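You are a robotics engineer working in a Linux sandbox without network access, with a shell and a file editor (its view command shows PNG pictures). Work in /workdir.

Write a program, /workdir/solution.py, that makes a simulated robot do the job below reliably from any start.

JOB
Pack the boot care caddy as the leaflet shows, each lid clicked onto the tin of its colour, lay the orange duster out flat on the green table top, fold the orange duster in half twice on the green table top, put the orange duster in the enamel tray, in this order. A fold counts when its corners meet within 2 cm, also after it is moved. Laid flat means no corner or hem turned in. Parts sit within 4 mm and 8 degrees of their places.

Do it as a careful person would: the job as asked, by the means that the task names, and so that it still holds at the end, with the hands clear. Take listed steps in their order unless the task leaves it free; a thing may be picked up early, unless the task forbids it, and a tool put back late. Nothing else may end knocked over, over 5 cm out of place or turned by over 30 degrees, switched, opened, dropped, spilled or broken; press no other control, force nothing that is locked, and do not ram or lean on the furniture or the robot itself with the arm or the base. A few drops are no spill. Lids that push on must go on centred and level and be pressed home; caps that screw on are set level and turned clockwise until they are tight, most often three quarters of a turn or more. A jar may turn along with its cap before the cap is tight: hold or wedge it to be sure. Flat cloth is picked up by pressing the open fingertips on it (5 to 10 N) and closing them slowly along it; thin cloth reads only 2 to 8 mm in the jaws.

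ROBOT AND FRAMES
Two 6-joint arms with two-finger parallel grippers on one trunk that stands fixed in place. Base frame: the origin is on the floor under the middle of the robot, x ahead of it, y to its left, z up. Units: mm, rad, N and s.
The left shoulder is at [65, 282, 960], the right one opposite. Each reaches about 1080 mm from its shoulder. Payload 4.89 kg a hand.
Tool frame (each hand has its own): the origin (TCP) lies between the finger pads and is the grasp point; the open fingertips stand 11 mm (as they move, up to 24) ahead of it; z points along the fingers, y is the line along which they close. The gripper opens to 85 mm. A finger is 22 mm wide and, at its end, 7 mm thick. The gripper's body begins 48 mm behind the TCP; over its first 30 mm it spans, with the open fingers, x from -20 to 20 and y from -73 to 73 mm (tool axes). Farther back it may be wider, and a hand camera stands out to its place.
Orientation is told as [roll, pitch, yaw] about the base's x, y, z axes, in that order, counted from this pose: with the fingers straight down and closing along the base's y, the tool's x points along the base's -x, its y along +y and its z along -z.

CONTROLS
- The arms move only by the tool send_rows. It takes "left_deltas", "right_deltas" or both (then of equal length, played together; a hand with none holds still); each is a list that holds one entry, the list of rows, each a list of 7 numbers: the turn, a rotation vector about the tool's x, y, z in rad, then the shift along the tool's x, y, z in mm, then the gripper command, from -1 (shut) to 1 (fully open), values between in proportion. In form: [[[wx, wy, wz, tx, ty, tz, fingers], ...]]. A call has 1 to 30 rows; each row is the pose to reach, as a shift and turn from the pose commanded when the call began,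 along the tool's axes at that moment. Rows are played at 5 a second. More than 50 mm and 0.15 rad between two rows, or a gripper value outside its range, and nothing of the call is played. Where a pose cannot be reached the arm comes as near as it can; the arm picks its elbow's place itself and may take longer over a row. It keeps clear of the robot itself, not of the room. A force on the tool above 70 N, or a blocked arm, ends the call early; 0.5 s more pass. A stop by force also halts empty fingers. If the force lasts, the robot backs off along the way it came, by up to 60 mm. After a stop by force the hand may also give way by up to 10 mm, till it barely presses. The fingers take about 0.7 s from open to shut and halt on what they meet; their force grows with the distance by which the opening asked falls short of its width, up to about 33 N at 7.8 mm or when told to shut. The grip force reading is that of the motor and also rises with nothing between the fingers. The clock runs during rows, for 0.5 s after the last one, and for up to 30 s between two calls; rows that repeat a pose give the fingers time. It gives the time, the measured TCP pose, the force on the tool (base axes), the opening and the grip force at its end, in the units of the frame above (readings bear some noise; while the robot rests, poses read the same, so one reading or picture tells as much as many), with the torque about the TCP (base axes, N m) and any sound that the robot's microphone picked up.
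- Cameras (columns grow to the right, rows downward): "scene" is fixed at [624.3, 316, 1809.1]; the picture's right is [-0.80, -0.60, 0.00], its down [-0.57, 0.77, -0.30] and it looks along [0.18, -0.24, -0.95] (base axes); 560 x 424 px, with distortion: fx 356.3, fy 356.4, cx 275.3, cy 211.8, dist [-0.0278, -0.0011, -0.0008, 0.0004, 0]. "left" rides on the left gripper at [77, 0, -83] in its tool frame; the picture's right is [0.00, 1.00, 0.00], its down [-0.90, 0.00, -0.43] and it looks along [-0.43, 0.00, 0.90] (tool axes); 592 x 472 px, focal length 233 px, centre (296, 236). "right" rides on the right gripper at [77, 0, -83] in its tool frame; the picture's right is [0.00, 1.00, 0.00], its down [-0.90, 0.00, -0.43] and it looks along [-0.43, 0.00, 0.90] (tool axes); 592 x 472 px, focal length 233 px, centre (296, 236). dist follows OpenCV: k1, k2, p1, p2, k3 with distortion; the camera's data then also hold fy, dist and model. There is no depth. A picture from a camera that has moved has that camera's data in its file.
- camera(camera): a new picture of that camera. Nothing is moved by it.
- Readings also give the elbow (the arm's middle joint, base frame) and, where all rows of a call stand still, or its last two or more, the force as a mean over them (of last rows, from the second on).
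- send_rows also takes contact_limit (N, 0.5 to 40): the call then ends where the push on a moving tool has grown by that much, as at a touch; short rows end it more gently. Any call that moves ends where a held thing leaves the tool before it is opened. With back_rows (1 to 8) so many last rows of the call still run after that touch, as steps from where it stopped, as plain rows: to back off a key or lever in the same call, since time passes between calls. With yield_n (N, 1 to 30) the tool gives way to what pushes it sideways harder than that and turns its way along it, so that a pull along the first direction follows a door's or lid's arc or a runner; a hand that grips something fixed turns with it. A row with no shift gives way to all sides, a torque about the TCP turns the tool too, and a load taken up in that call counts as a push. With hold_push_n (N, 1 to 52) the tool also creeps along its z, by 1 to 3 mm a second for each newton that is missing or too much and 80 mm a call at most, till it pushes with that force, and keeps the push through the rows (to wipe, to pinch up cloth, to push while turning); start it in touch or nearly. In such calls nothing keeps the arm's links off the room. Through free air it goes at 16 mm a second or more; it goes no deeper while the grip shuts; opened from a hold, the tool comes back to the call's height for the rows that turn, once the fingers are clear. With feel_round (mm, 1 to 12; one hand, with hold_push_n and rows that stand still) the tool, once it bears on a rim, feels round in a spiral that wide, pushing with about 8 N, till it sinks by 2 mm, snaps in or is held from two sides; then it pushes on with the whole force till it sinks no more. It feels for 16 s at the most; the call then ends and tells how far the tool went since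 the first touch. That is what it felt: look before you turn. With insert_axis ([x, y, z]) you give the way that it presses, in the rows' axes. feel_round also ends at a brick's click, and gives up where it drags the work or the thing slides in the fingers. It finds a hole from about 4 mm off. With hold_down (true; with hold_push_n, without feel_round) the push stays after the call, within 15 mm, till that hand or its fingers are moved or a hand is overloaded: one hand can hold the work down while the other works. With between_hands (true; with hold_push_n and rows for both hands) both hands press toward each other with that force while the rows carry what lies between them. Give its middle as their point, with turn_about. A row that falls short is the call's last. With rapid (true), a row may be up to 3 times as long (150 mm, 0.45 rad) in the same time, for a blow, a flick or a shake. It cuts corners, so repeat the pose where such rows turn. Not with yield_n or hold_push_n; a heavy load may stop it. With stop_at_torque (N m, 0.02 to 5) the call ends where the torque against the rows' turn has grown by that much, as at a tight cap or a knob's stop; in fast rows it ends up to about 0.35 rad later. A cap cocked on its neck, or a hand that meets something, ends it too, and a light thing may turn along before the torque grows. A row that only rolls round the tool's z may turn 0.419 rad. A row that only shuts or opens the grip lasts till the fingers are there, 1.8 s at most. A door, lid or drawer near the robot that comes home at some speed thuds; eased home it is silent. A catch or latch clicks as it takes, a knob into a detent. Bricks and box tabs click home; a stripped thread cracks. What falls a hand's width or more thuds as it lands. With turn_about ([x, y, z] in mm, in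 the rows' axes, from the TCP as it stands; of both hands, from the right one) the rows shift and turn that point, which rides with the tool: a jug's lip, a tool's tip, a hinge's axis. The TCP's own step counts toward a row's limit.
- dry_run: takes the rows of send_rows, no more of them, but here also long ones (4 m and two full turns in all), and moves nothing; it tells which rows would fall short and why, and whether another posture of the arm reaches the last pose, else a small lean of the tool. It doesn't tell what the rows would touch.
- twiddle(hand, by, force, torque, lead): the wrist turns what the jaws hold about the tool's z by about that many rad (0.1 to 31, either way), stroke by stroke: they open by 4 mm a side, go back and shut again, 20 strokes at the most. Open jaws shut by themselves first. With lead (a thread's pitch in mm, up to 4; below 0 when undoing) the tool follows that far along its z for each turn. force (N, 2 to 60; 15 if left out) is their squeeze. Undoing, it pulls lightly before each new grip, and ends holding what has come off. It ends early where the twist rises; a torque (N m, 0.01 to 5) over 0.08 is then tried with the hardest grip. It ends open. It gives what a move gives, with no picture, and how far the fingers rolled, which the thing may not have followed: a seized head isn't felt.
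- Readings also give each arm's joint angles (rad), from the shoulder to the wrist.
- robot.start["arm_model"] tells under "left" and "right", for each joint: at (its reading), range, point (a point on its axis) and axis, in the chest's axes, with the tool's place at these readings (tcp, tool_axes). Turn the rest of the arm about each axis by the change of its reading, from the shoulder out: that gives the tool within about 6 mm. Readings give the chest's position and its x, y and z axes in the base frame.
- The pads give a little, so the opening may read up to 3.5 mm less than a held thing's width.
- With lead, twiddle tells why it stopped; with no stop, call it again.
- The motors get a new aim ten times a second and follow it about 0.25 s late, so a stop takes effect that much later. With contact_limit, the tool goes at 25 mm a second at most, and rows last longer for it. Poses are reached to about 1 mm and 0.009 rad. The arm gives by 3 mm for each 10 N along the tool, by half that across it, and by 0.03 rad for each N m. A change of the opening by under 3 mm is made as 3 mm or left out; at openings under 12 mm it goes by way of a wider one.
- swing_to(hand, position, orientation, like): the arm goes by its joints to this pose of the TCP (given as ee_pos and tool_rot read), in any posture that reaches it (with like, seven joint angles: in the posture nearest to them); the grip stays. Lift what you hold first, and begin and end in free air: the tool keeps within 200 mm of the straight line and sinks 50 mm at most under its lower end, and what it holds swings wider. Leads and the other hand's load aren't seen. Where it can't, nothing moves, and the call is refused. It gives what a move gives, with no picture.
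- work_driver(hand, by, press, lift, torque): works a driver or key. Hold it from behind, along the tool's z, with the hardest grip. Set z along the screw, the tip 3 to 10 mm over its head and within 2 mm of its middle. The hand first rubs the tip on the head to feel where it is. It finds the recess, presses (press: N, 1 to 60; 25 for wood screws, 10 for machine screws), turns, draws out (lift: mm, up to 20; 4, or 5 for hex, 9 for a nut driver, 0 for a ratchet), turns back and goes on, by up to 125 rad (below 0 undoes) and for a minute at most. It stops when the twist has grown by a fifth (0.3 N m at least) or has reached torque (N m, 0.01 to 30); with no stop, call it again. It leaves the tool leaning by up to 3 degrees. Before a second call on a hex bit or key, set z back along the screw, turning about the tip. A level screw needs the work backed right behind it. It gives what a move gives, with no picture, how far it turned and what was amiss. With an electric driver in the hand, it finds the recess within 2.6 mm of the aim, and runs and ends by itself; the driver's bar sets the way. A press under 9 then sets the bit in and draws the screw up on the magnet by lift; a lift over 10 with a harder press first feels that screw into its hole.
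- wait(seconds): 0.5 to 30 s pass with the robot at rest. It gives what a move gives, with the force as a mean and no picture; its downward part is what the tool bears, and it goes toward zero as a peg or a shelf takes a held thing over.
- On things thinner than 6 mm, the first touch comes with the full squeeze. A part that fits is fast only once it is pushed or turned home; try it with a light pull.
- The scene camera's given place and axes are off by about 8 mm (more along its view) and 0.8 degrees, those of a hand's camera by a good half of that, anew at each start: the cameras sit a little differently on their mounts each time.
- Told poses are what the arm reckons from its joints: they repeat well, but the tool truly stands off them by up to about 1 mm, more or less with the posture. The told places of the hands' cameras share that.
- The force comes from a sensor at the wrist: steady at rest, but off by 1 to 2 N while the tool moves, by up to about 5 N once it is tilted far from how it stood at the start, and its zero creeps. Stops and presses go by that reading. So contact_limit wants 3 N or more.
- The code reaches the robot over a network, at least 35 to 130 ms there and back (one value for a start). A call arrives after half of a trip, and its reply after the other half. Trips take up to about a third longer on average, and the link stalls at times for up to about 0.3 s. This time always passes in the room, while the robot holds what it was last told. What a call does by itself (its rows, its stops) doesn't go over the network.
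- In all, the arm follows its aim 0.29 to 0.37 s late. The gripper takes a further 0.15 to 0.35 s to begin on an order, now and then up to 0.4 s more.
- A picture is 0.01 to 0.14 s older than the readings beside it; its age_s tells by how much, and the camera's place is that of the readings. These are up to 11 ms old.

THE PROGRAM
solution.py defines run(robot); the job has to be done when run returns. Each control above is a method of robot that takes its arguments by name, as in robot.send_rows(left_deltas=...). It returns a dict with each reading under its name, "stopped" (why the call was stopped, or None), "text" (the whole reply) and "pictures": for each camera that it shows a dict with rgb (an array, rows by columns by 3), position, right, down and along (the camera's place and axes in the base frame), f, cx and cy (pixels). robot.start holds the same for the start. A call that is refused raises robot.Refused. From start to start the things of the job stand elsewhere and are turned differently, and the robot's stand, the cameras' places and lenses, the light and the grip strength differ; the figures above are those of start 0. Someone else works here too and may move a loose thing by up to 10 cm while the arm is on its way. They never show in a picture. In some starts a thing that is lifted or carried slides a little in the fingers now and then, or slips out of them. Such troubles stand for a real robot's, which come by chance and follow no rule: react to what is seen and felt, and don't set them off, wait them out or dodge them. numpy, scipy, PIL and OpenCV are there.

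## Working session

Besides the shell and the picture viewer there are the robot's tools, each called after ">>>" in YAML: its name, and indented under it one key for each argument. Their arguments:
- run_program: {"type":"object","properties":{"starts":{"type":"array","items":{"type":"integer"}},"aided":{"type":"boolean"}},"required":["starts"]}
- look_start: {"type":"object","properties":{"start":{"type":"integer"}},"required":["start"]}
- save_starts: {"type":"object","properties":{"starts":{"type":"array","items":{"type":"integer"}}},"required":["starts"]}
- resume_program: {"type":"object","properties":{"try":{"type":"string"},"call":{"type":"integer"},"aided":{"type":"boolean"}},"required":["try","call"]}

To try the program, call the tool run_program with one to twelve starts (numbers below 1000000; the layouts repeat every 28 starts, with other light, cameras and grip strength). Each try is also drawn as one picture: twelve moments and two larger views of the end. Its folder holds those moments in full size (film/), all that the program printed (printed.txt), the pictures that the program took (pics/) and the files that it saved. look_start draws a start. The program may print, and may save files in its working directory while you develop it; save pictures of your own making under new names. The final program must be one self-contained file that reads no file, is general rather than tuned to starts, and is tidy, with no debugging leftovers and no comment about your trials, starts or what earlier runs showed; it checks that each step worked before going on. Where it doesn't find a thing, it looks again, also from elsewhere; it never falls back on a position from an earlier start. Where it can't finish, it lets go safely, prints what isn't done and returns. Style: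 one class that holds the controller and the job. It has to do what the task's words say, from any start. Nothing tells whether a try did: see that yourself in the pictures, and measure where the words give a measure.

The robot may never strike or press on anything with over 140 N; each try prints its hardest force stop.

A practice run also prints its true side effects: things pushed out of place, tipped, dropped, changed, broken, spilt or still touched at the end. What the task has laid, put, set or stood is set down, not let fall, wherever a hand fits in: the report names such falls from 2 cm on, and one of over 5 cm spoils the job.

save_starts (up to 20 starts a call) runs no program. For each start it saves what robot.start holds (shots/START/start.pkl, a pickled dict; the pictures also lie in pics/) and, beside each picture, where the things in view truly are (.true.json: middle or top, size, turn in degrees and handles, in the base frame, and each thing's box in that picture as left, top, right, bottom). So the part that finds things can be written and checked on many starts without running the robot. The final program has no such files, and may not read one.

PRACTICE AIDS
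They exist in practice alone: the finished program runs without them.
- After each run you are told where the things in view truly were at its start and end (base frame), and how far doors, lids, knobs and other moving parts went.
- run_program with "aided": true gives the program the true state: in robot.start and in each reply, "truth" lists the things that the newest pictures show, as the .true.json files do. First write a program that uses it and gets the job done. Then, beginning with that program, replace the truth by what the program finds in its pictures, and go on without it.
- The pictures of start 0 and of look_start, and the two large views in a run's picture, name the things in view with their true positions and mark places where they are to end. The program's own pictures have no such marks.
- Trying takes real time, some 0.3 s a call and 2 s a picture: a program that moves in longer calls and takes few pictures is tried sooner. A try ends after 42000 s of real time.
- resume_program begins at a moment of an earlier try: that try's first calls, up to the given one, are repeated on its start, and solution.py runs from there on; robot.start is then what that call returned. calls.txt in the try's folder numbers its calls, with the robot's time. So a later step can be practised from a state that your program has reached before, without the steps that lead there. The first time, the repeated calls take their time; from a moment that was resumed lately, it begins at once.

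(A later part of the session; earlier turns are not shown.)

```bash
cd /workdir; sed -n 780,1100p src/f_cloth.py; cat src/y_run.py; cat dev/seg.sh; cat dev/sum.sh; cat dev/x.sh; cat dev/x29.tmpl
```

```text
        bench, frame = self.bench, self.frame(seen)
        length = max(np.ptp(np.percentile(seen.rim @ frame.ahead, (5, 95))), length - 3)
        goal = bench.edge + (length / 2 - jut - 5 * (self.misses % 3)) * bench.ahead
        for _ in range(4):
            frame = self.frame(seen)
            middle = frame.centre + frame.ahead * (np.percentile((seen.rim - frame.centre) @ frame.ahead, 95) - length / 2)
            swing = wrap(heading(bench.ahead) - frame.yaw)
            self.P('present', length, goal - middle, np.degrees(swing))  #DBG
            if abs((goal - middle) @ bench.ahead) + abs(swing) * frame.width / 2 < 6 and abs((goal - middle) @ bench.aside) < 40:
                return seen, length
            places = {hand: middle + (60 - length / 2) * frame.ahead + side * max(0.37 * frame.width, 52) * frame.aside
                      for hand, side in SIDE.items()}
            self.glide(places, middle, [(goal, swing)], 5.0 if frame.width > 200 else 10.0, self.slack(seen, places))
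            seen = self.see_duster()
        raise RuntimeError("the duster does not slide into place")

    @staticmethod
    def jaw(hand, direction, lean, toe):
        """The yaw and lean of a hand that leans toward a heading with one finger over the other,
        toed in by an angle and with its camera on the outer side."""
        yaw = direction - SIDE[hand] * np.pi / 2
        tilt, turned = split(turn(pointing(direction, lean)) @ tool_axes(yaw, toe))
        return yaw + wrap(turned - yaw), tilt

    def clasp(self, seen, toes, layers, most):
        """Takes the jutting corners by their faces. The lower finger scoops the hem up,
        the upper one comes down to leave a slit, and both stroke outward to uncurl loose corners
        before they shut on so many layers, or up to a most. Gives the places of the fingertips."""
        edge, ahead, aside = self.bench.edge, self.bench.ahead, self.bench.aside
        along, across = ((seen.rim - edge) @ np.transpose([ahead, aside])).T
        across = across[(along > 0) & (along < 25)]
        places = {hand: edge - (3.5 + 10 * abs(toe)) * ahead + SIDE[hand] * ((SIDE[hand] * across).max() - INSET) * aside
                  for hand, toe in toes.items()}
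        strokes = {hand: SIDE[hand] * aside * (layers == 1 or hand == self.tray_hand()) for hand in toes}
        leans, stroke, slit = dict.fromkeys(toes, 1.25), 44, 4 + 3 * layers

        def station(out, height, opening, inward):
            stances = {}
            for hand, toe in toes.items():
                yaw, tilt = self.jaw(hand, heading(ahead), leans[hand], toe)
                axes = turn(tilt) @ tool_axes(yaw)
                middle = axes @ (0, opening / 2 * np.sign(axes[2, 1]), fingertip(0) - fingertip(opening))
                stances[hand] = at(places[hand] - out * ahead - inward * strokes[hand], TABLE + height) + middle, yaw, tilt
            return stances

        def lowest():
            return {hand: self.leaned(hand, tip, turn(tilt) @ tool_axes(yaw))
                    for hand, (tip, yaw, tilt) in station(42, -40, 64, stroke).items()}

        for hand in toes:
            while leans[hand] > 0.9 and not self.reaches(hand, lowest()[hand]):
                leans[hand] -= 0.05
        while stroke and self.gap(lowest()) < 16:
            stroke -= 4
        self.P('clasp', places, leans, stroke)  #DBG
        self.sweep(station(42, 80, 64, stroke), step=45, opening=64)
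        self.sweep(station(42, -40, 64, stroke), station(12, -40, 64, stroke), settle=1)
        self.sweep(*(station(*spot, 64, stroke) for spot in ((0, -38), (2, -22), (4, -10), (8, -1))), step=7, settle=1)
        self.dbg_peek(toes, 'scooped')  #DBG
        for opening in (48, 34, 20, slit):
            self.sweep(station(9, 0, opening, stroke), opening=opening, settle=1)
        self.sweep(station(2, 0, slit, stroke / 2), station(0, 0, slit, 0), step=6, settle=1)
        self.dbg_peek(toes, 'stroked')  #DBG
        self.sweep(station(0, 1, 0, 0), opening=0, settle=3)
        self.dbg2('clasped')  #DBG
        if not all(0.75 * layers < self.width(hand) < 1.1 * most + 2.2 for hand in toes):
            self.sweep(station(0, 0, 26, 0), opening=26, settle=3)
            self.sweep(station(42, 0, 26, 0), station(42, 140, 26, 0), step=20)
            raise RuntimeError("the duster's corners were not caught")
        self.pinched = {hand: -SIDE[hand] * np.pi / 2 for hand in toes}
        return places

    def lead(self, places, toes, *course, **options):
        """Leads both clasping hands through a course of distances ahead of their places, heights and leans."""
        ahead = self.bench.ahead
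        self.sweep(*[{hand: (at(places[hand] + along * ahead, TABLE + height), *self.jaw(hand, heading(ahead), lean, toe))
                      for hand, toe in toes.items()} for along, height, lean in course], **options)
        self.check_grip()

    def raise_hem(self, seen, layers, most):
        """Clasps both jutting corners and lifts them till the duster hangs before the table.
        Gives the places where it clasped, and how far the hands are toed in."""
        askew = wrap(heading(self.bench.edge) - heading(self.bench.ahead))
        toes = {hand: np.clip(0.25 - side * askew / 4, -0.1, 0.28 * layers) for hand, side in SIDE.items()}
        places = self.clasp(seen, toes, layers, most)
        self.lead(places, toes, (5, 60, 0.9), (0, 150, 0.4), (-38, 304, 0.1), step=25, settle=2)
        return places, toes

    def fold(self, seen, layers):
        """Lifts the duster by its near corners, drapes it back on the table with the other two toward the robot,
        and lays the ones it holds on those."""
        ahead, aside = self.bench.ahead, self.bench.aside
        seen, length = self.present(seen, SHEET, 28)
        places, toes = self.raise_hem(seen, layers, layers)
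        low = 12 + 8 * max(toes.values())
        self.lead(places, toes, (-38, 195, 0.1), (60, 168, 0), (222, 137, 0), step=22, settle=1)
        self.lead(places, toes, (187, 107, 0.3), (142, 66, 0.7), step=15, settle=2)
        shifts = []
        for hand, side in SIDE.items():
            below = self.silhouette(self.look(hand), places[hand], 5.0)
            self.dbg_cloth(below)  #DBG
            if below:
                taken = ((places[hand] @ aside + side * INSET) * aside
                         + (self.outermost(seen, side * aside + ahead) @ ahead - length) * ahead)
                shifts.append(self.outermost(below, side * aside - ahead) - taken)
        self.P('shifts', shifts)  #DBG
        shifts = [shift for shift in shifts if np.linalg.norm(shift - 70 * ahead) < 45]
        if not shifts:
            raise RuntimeError("the duster's lower corners are not to be seen")
        row = places["left"] - places["right"]
        middle = places["right"] + row / 2 + np.mean(shifts, 0) - 4.5 * ahead
        row = np.linalg.norm(row) * unit(row + shifts[0] - shifts[-1])
        places = {hand: middle + side * row / 2 for hand, side in SIDE.items()}
        self.lead(places, toes, (10, 35, 0.9), (0, low, 1.0), step=12, settle=2)
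        self.dbg_peek(toes, 'over')  #DBG
        self.pinched.clear()
        self.lead(places, toes, (0, low + 3, 1.0), opening=14, settle=3)
        self.lead(places, toes, (-34, low + 5, 1.0), step=9)
        self.lead(places, toes, (-40, 140, 0.6), opening=60)
        self.duster = middle + 50 * ahead

    def fold_first(self, seen):
        frame = self.frame(seen)
        if abs(wrap(heading(self.bench.ahead) - frame.yaw)) > 0.2 or np.linalg.norm(frame.centre - self.bench.centre) > 70:
            return self.square_up(seen)
        self.loose = heading(-self.bench.ahead)
        self.fold(seen, 1)

    def tray_hand(self):
        return min(SIDE, key=lambda hand: np.linalg.norm(self.things[TRAY][0] - self.shoulder(hand)))

    def loose_side(self, frame):
        """The heading in which the loose hems of the duster face after its first fold."""
        return snap(self.loose, frame.yaw + np.pi / 2 * (frame.depth > frame.width), 2)

    def fold_second(self, seen):
        """Turns the folded duster's loose hems to the side of the hand that will stow it; once they are there, folds it."""
        frame = self.frame(seen)
        self.loose = self.loose_side(frame)
        swing = wrap(heading(SIDE[self.tray_hand()] * self.bench.aside) - self.loose)
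        if abs(swing) < 0.2:
            return self.fold(seen, 2)
        self.turn_round(seen, frame.centre, swing, 8.0)
        self.loose += swing

    def stow(self, seen):
        """Lifts the folded duster by its four corners and lays it down along a diagonal of the tray."""
        self.see_tray([])
        seen, _ = self.present(seen, SHEET / 2, 31)
        hand, (tray, axes) = self.tray_hand(), self.things[TRAY]
        self.park(OTHER[hand])
        place = self.clasp(seen, {hand: 0.5}, 4, 4)[hand]
        diagonal = heading(self.bench.ahead - SIDE[hand] * self.bench.aside)

        def stations(origin, direction, *course):
            return [{hand: (at(origin + along * toward(direction), TABLE + height),
                            *self.jaw(hand, direction, lean, -0.18))} for along, height, lean in course]

        def over_tray(direction, *course):
            """The duster hangs a little askew from the hand, so the hand's course is as much askew the other way."""
            return stations(tray[:2] + 11 * SIDE[hand] * toward(direction + np.pi / 2), direction + 0.11 * SIDE[hand], *course)

        def strain(direction):
            cost = abs(direction - diagonal)
            for station in over_tray(direction, (100, 225, 0), (-64, 45, 1.1)):
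                tip, yaw, tilt = station[hand]
                tool = turn(tilt) @ tool_axes(yaw)
                reach, _, roll, _ = self.posture(hand, (tip - fingertip(0) * tool[:, 2], tool))
                cost += max(reach - 806, 0) / 60 + 9 * (abs(roll) > 2.95)
            return cost

        direction = min(diagonal + wrap(heading(axes[:, 0]) + np.arange(1, 8, 2) * np.pi / 4 - diagonal), key=strain)
        self.P('stow', np.degrees([diagonal, direction]), strain(direction))  #DBG
        self.sweep(*stations(place, diagonal, (10, 60, 0.8), (60, 150, 0.3), (80, 225, 0)),
                   *over_tray(direction, (100, 225, 0)), step=23, settle=3)
        self.check_grip()
        self.dbg_peek([hand], 'hang')  #DBG
        self.sweep(*over_tray(direction, (112, 192, 0), (78, 180, 0.35), (23, 150, 0.8), (-32, 95, 1.1), (-64, 45, 1.1),
                              (-70, 27, 0.75), (-70, 18, 0.58)), step=15, settle=2)
        self.dbg_peek([hand], 'laid')  #DBG
        self.pinched.clear()
        self.grip(hand, 14, 4)
        self.sweep(*over_tray(direction, (-83, 27, 0.6), (-100, 54, 0.6)), step=9)
        self.sweep(*over_tray(direction, (-106, 140, 0.4)), opening=60)
        self.duster = tray[:2]

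    def progress(self, seen, before):
        """How many of the duster's four steps are seen to be done, when so many were before the last move."""
        frame = self.frame(seen)
        short, long = sorted((frame.depth, frame.width))
        juts = ((seen.rim - self.bench.edge) @ self.bench.ahead).min() < -5
        outside = self.outside_tray(seen.rim)
        corners = self.corners(seen.rim)  #DBG
        self.P('frame', round(np.degrees(heading(frame.ahead)), 1), round(frame.depth), round(frame.width), 'area', round(seen.area / 900, 1), 'fill', round(frame.fill, 3), 'blunt', np.array([c.blunt for c in corners]), np.degrees([c.angle for c in corners]).round(), 'juts' * bool(juts), round(outside.max()))  #DBG
        if self.lies_flat(seen) and not juts or before == 1 and seen.area > (0.87 if juts else 0.92) * SHEET ** 2:
            return 1
        if before and short < 158 and frame.fill > 0.9 and 275 < self.hem(seen, self.loose_side(frame)).length < 310:
            return 2
        if before > 1 and long < 180 and frame.fill > 0.85 and (outside.min() > 0 or outside.max() < 10):
            return 3 if outside.min() > 0 else 4
        return 0

    def put_down(self):
        """After a mishap, lays down on the bench whatever the hands still hold."""
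        for hand in [hand for hand in self.pinched if self.width(hand) < 0.7]:
            self.let_go([hand])
            self.park(hand)
        if not self.pinched:
            return
        edge, ahead, aside = self.bench.edge, self.bench.ahead, self.bench.aside
        middle = np.mean([self.tip(hand) for hand in self.pinched], 0)
        height, self.duster = middle[2] - TABLE, middle[:2]
        try:
            if height > 30 or (middle[:2] - edge) @ ahead < 50:
                origin = edge + np.clip((middle[:2] - edge) @ aside, -100, 100) * aside
                self.lay(middle[:2], ahead, [(0, max(height, 70))])
                self.lay(origin, ahead, [(110, max(height, 70)), (190, 15)])
                self.duster = self.bench.centre
        except RuntimeError:
            self.sweep({hand: (at(self.tip(hand), TABLE + 30), *split(self.pose(hand)[1])[::-1]) for hand in self.pinched},
                       contact_limit=5)
        finally:
            self.let_go(list(self.pinched))

    def finish_duster(self):
        """Takes the duster through its four steps, each time by what is seen; gives how many are done.
        Where a step keeps failing, it begins anew."""
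        steps, done = (self.flatten, self.fold_first, self.fold_second, self.stow), 0
        for _ in range(ROUNDS):
            try:
                self.put_down()
                if self.bench is None:
                    self.prepare_bench()
                seen = self.see_duster()
                done = self.progress(seen, done if self.misses < 3 else 0)
                self.dbg_round(done)  #DBG
                if done == len(steps):
                    break
                steps[done](seen)
                self.misses = 0
            except (RuntimeError, self.robot.Refused) as trouble:
                self.P('TROUBLE', trouble, 0, [f.name for f in traceback.extract_tb(trouble.__traceback__)])  #DBG
                self.misses += 1
                if self.misses > (8 if self.duster is not None else 1):
                    print("Giving up:", trouble)
                    break
        return done


    # ---------------------------------------------------------------- the job

    def run(self):
        steps = ["pack the caddy", "lay the duster flat", "fold it once", "fold it again", "put it in the tray"]
        done = 0
        try:
            if self.survey() and all(self.pack(name) for name in SEATS):
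                done = 1 + self.finish_duster()
            self.put_down()
            for hand in SIDE:
                self.park(hand)
        except (RuntimeError, self.robot.Refused) as trouble:
            print("Stopped:", trouble)
        print("Not done: " + ", ".join(steps[done:]) if steps[done:] else "The job is done.")


def run(robot):
    Job(robot).run()
#!/bin/bash
# seg.sh RUN from to [hide] : log between calls, and list of pictures into /tmp/pics
cd /workdir
python3 - "$@" <<'P'
import sys,re,glob
r,a,b=sys.argv[1],int(sys.argv[2]),int(sys.argv[3]); hide='stops so far: \d+, the hardest at \d+ N$|TRAY|stance|pressed|give way|detour'+('|'+sys.argv[4] if sys.argv[4:] else '')
for l in open(f'runs/{r}/dbg.txt'):
    n=int((re.findall(r'\d+',l) or [0])[0])
    if a<=n<=b and 't=' in l and not re.search(hide,l):
        l=re.sub(r' t=\S+ r=\d+|area \d+ centre \[[^]]*\] cut \w+| @ \d+$|array','',l.strip()); print(re.sub(' +',' ',l.replace(', ',','))[:200])
open('/tmp/pics','a').write(' '.join(f for f in sorted(glob.glob(f'runs/{r}/cloth_*.png')+glob.glob(f'runs/{r}/near_*.png'),key=lambda f:int(f.split('_')[-1][:-4])) if a<=int(f.split('_')[-1][:-4])<=b)+' ')
P
#!/bin/bash
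# sum.sh RUN : compact story of the cloth stage
python3 - "$@" <<'P'
import sys,re,glob
for d in sorted(x for a in sys.argv[1:] for x in glob.glob(f'/workdir/runs/{a}*')):
    out=[]
    for l in open(d+'/dbg.txt'):
        n=(re.findall(r'\d+',l) or [''])[0]; w='/'.join(re.findall(r' w ([-\d.]+) \|',l))
        if 'ROUND' in l:
            m=re.search(r'done (\d) open (\S+) top (\S+) pairs \[(.*)\]',l); p=[int(float(x)) for x in m[4].split()]
            s=f'[{n}:D{m[1]} {m[2]}'+({'1':f' min{p[0]} top{m[3][:-2]}','2':f' {p[:2]}','3':f' max{p[-1]}','4':f' max{p[-1]}'}.get(m[1],''))+']'
        elif 'TROUBLE' in l: s='!'+' '.join(l.split('TROUBLE ')[1].split(' [')[0].split()[1:-1][-4:])+'<'+','.join(re.findall(r"'(\w+)'",l.split(' [')[-1])[-4:])+'>'
        elif 'SMOOTH' in l: m=re.search(r'SMOOTH (\w+) (\S+) swing (\S+)',l); s=f'{m[1]}({m[3]})'
        elif ' pinched ' in l: s='p'+w
        elif ' clasped ' in l: s='c'+w
        elif ' taut ' in l: s='SPREAD'
        elif 'dodge' in l: s='dodge'
        elif 'left the tool' in l: s=f'slip@{n}'
        elif 'passed its limit' in l or 'blocked' in l: s=f'FORCE@{n}'
        else: continue
        if out and out[-1][0]==s: out[-1][1]+=1
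        else: out.append([s,1])
    print(d.split('/')[-1],' '.join(s+(f'x{k}' if k>1 else '') for s,k in out),'\n')
P
#!/bin/bash
# x.sh TEMPLATE RUN:call 'python assignments'
cd /workdir; (cat dev/lab2.py; echo "$3"; cat dev/$1.tmpl) > dev/cur.py; dev/res.sh dev/cur.py $2
def experiment(j):
    global ROUNDS,BUDGET
    j.pinched={}; BUDGET=9999
    j.duster=j.bench.centre; j.loose=heading(-j.bench.ahead) if BEFORE<2 else heading(SIDE[j.tray_hand()]*j.bench.aside)
    prog=j.progress; first=[BEFORE]
    j.progress=lambda s,b:prog(s,first.pop() if first else b)
    ROUNDS=NR
    j.P('DONE',j.finish_duster())
```

```bash
cd /workdir; ls runs | grep 087; dev/sum.sh 087
```

```text
087_start364
087_start368
087_start371
087_start374
087_start377
087_start380
087_start383
087_start386
087_start390
087_start393
087_start395
087_start398
087_start364 slip@29 slip@43 [173:D0 0.28] p0.0/5.6 p2.3/3.2 p2.3/0.0 p2.3/2.3 SPREAD [228:D0 0.88] [238:D0 0.95] wipe(-89) wipe(1) [259:D1 0.99 min285 top11] c2.0/2.0 [290:D2 0.52 [8, 11]] [300:D2 0.51 [7, 12]] c3.2/2.9 [331:D3 0.26 max7] c4.4 [362:D4 0.27 max13] 

087_start368 slip@139 [242:D0 0.27] p0.0/3.5 p2.5/3.5 p2.5/1.5 !not in the fingers<spread,hang,carry,check_grip> [291:D0 0.53] turn_over(-29) turn_over(2) slip@319 c8.5/0.0 !corners were not caught<smooth,turn_over,raise_hem,clasp> [326:D0 0.51] [336:D0 0.59] turn_over(1) turn_over(0) c1.5/2.0 [373:D0 0.9] [383:D1 1.0 min291 top10] c2.0/1.5 [414:D2 0.51 [5, 12]] [424:D2 0.52 [2, 9]] c2.8/2.5 [455:D3 0.26 max10] c4.0 [486:D4 0.27 max12] 

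087_start371 slip@43 [200:D0 0.23] p0.0/6.3 p2.4/3.3 p2.4/0.0 p2.4/2.7 SPREAD [255:D0 0.74] [265:D0 0.85] wipe(101) wipe(10) [286:D0 0.95] tauten(25) [296:D1 0.99 min284 top11] c2.1/2.1 [327:D2 0.5 [7, 10]] [337:D2 0.51 [6, 9]] c2.4/2.4 [368:D3 0.26 max11] c3.6 [399:D4 0.27 max21] 

087_start374 [163:D0 0.31] p0.0/1.9 p8.4/1.9 p8.4/2.9 [217:D0 0.71] turn_over(67) turn_over(0) c1.7/1.9 [254:D0 0.94] [264:D0 1.0] wipe(-90) wipe(-1) [285:D1 1.0 min289 top11] c1.9/1.9 [316:D2 0.51 [4, 8]] [326:D2 0.53 [5, 7]] c2.9/3.1 [357:D3 0.27 max17] c4.1 [388:D4 0.27 max17] 

087_start377 [163:D0 0.28] p0.0/2.2 p3.7/2.2 p1.9/8.1 [216:D0 0.68] wipe(-45) wipe(-5) [237:D0 0.86] turn_over(93) turn_over(0) c1.9/1.9 [274:D0 0.91] [284:D1 0.99 min290 top7] c1.9/1.9 [315:D2 0.5 [4, 5]] [325:D2 0.5 [4, 5]] c3.3/3.0 [356:D3 0.27 max9] c4.8 [387:D4 0.25 max12] 

087_start380 [156:D0 0.25] p6.4/0.0 p3.2/1.6 p0.0/1.6 p2.4/1.6 SPREAD [211:D0 0.61] turn_over(-7) c0.0/0.0 !corners were not caught<smooth,turn_over,raise_hem,clasp> [235:D0 0.62] [249:D0 1.0] [263:D1 0.98 min283 top10] c2.0/1.6 [296:D2 0.49 [5, 13]] [306:D2 0.53 [5, 11]] c0.0/0.0 !corners were not caught<fold_second,fold,raise_hem,clasp> [330:D2 0.5 [5, 10]] c0.0/0.0 !corners were not caught<fold_second,fold,raise_hem,clasp> [354:D0 0.48] [364:D0 0.51] turn_over(-89) turn_over(-1) c2.4/2.4 [403:D0 0.5] p2.4 p2.4/2.4 p3.2/2.4 p3.2/2.0 p2.0/1.2 slip@463 !not in the fingers<spread,hang,carry,check_grip> [472:D0 0.19] p4.4/40.0 p4.4/2.0 p3.2/2.0 p3.2/3.6x2 p3.2/0.0x4 !corner was not caught<finish_duster,flatten,take_hem,pinch_trailing> [578:D0 0.17] 

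087_start383 [163:D0 0.27] p6.6 p4.9/3.5 p4.5/2.4 p3.1/2.4 p3.1/1.8 p2.4/1.0 slip@239 !not in the fingers<spread,hang,carry,check_grip> [248:D0 0.26] p8.4/39.9 p2.8/3.5 p2.4/3.1 p2.4/2.4 SPREAD [303:D0 0.83] wipe(7) [314:D1 0.97 min277 top14] slip@332 c2.1/2.1 [345:D2 0.51 [3, 7]] [355:D2 0.51 [2, 6]] slip@372 c2.8/2.8 [386:D3 0.26 max10] c4.5 [417:D4 0.27 max17] 

087_start386 [172:D0 0.26] p0.0/7.5 p4.4/4.1 p2.7/2.7 SPREAD [220:D0 0.78] wipe(-87) wipe(1) [241:D0 0.87] turn_over(2) c2.0/2.0 [268:D0 0.91] [278:D1 1.0 min289 top9] c2.0/2.0 [309:D2 0.52 [3, 11]] [319:D2 0.52 [2, 9]] c3.1/2.7 [350:D3 0.27 max14] c4.4 [381:D4 0.27 max18] 

087_start390 [167:D0 0.26] p7.3 !get at the duster<take_hem,pinch_trailing,pinch,touch_down> [185:D0 0.41] wipe(-62) wipe(-3) [207:D0 0.58] turn_over(97) turn_over(6) slip@237 c1.6/1.6 [248:D0 0.77] [258:D0 1.0] [270:D1 0.99 min289 top8] c2.1/1.6 [305:D2 0.53 [7, 10]] [315:D2 0.5 [5, 10]] c0.0/0.0 !corners were not caught<fold_second,fold,raise_hem,clasp> [339:D0 0.48] [349:D0 0.52] turn_over(-91) turn_over(0) c2.3/2.3 [390:D0 0.52] p3.9 !get at the duster<take_hem,pinch_trailing,pinch,touch_down> [408:D0 0.22] p4.7 p2.1/2.3 p2.3/2.3 SPREAD [449:D0 0.75] turn_over(-10) c1.6/1.6 [476:D0 0.75] [486:D0 1.0] [496:D1 0.98 min281 top15] c2.1/2.1 [529:D2 0.52 [2, 5]] [539:D0 0.48] wipe(-92) wipe(-3) [560:D0 0.51] 

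087_start393 [163:D0 0.27] p0.0/4.0 p2.3/3.6 p2.3/0.0x3 p2.3/3.6 p2.3/3.2 dodge p2.3/2.0 SPREAD [263:D0 0.43] turn_over(-108) turn_over(-9) c1.6/2.0 [302:D0 0.87] [312:D1 0.99 min288 top9] c1.6/2.0 [343:D2 0.51 [2, 4]] [353:D2 0.51 [4, 5]] c2.3/2.3 [384:D3 0.26 max11] c4.3 [415:D4 0.25 max10] 

087_start395 [172:D0 0.28] p3.0 p2.3/3.0 p2.3/1.5 SPREAD [211:D0 0.7] turn_over(-11) c0.0/0.0 !corners were not caught<smooth,turn_over,raise_hem,clasp> [235:D0 0.72] [245:D0 0.88] turn_over(-1) c1.5/1.9 [272:D0 0.94] [282:D1 1.0 min289 top9] c1.9/1.9 [313:D2 0.51 [5, 6]] [323:D2 0.53 [6, 7]] c3.0/2.3 [354:D3 0.28 max15] c3.0 !corners were not caught<finish_duster,stow,clasp> [382:D3 0.25 max14] c9.1 !corners were not caught<finish_duster,stow,clasp> [410:D3 0.25 max16] !not slide into place<finish_duster,stow,present> [455:D0 0.25] p0.0/0.0 !duster was not caught<finish_duster,flatten,take_hem,lift_heap> [465:D0 0.19] p1.9/0.0 p1.9/3.4 p2.3/3.0 p2.3/2.3 SPREAD [519:D0 0.34] p4.2/40.7 p2.7/2.3 p2.3/2.3 SPREAD [559:D0 0.46] wipe(3) [569:D0 0.68] 

087_start398 [176:D0 0.32] p0.0/4.3 p2.8/2.0 p2.8/0.0 p2.8/2.4 SPREAD [231:D0 0.5] wipe(-17) [241:D0 0.66] turn_over(-92) turn_over(-1) c10.8/0.0 !corners were not caught<smooth,turn_over,raise_hem,clasp> [275:D0 0.69] [285:D0 0.8] turn_over(1) c2.0/0.0 !corners were not caught<smooth,turn_over,raise_hem,clasp> [309:D0 0.84] [319:D0 0.9] turn_over(1) c2.0/0.0 !corners were not caught<smooth,turn_over,raise_hem,clasp> [343:D0 0.9] [353:D0 0.94] tauten(25) [363:D0 0.95] turn_over(0) c2.0/2.0 [390:D0 0.91] [400:D1 1.0 min291 top9] c2.0/1.5 [431:D0 0.54] wipe(-2) wipe(0) [452:D0 0.54] p2.4 p2.8/2.4x2 slip@488 !not in the fingers<flatten,spread,carry,check_grip> [497:D0 0.24] p4.8/40.0 p2.8/3.6 p0.0/3.6 p2.4/3.6 p2.4/2.4 SPREAD [559:D0 0.66] wipe(-11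) [572:D0 0.93] 
```

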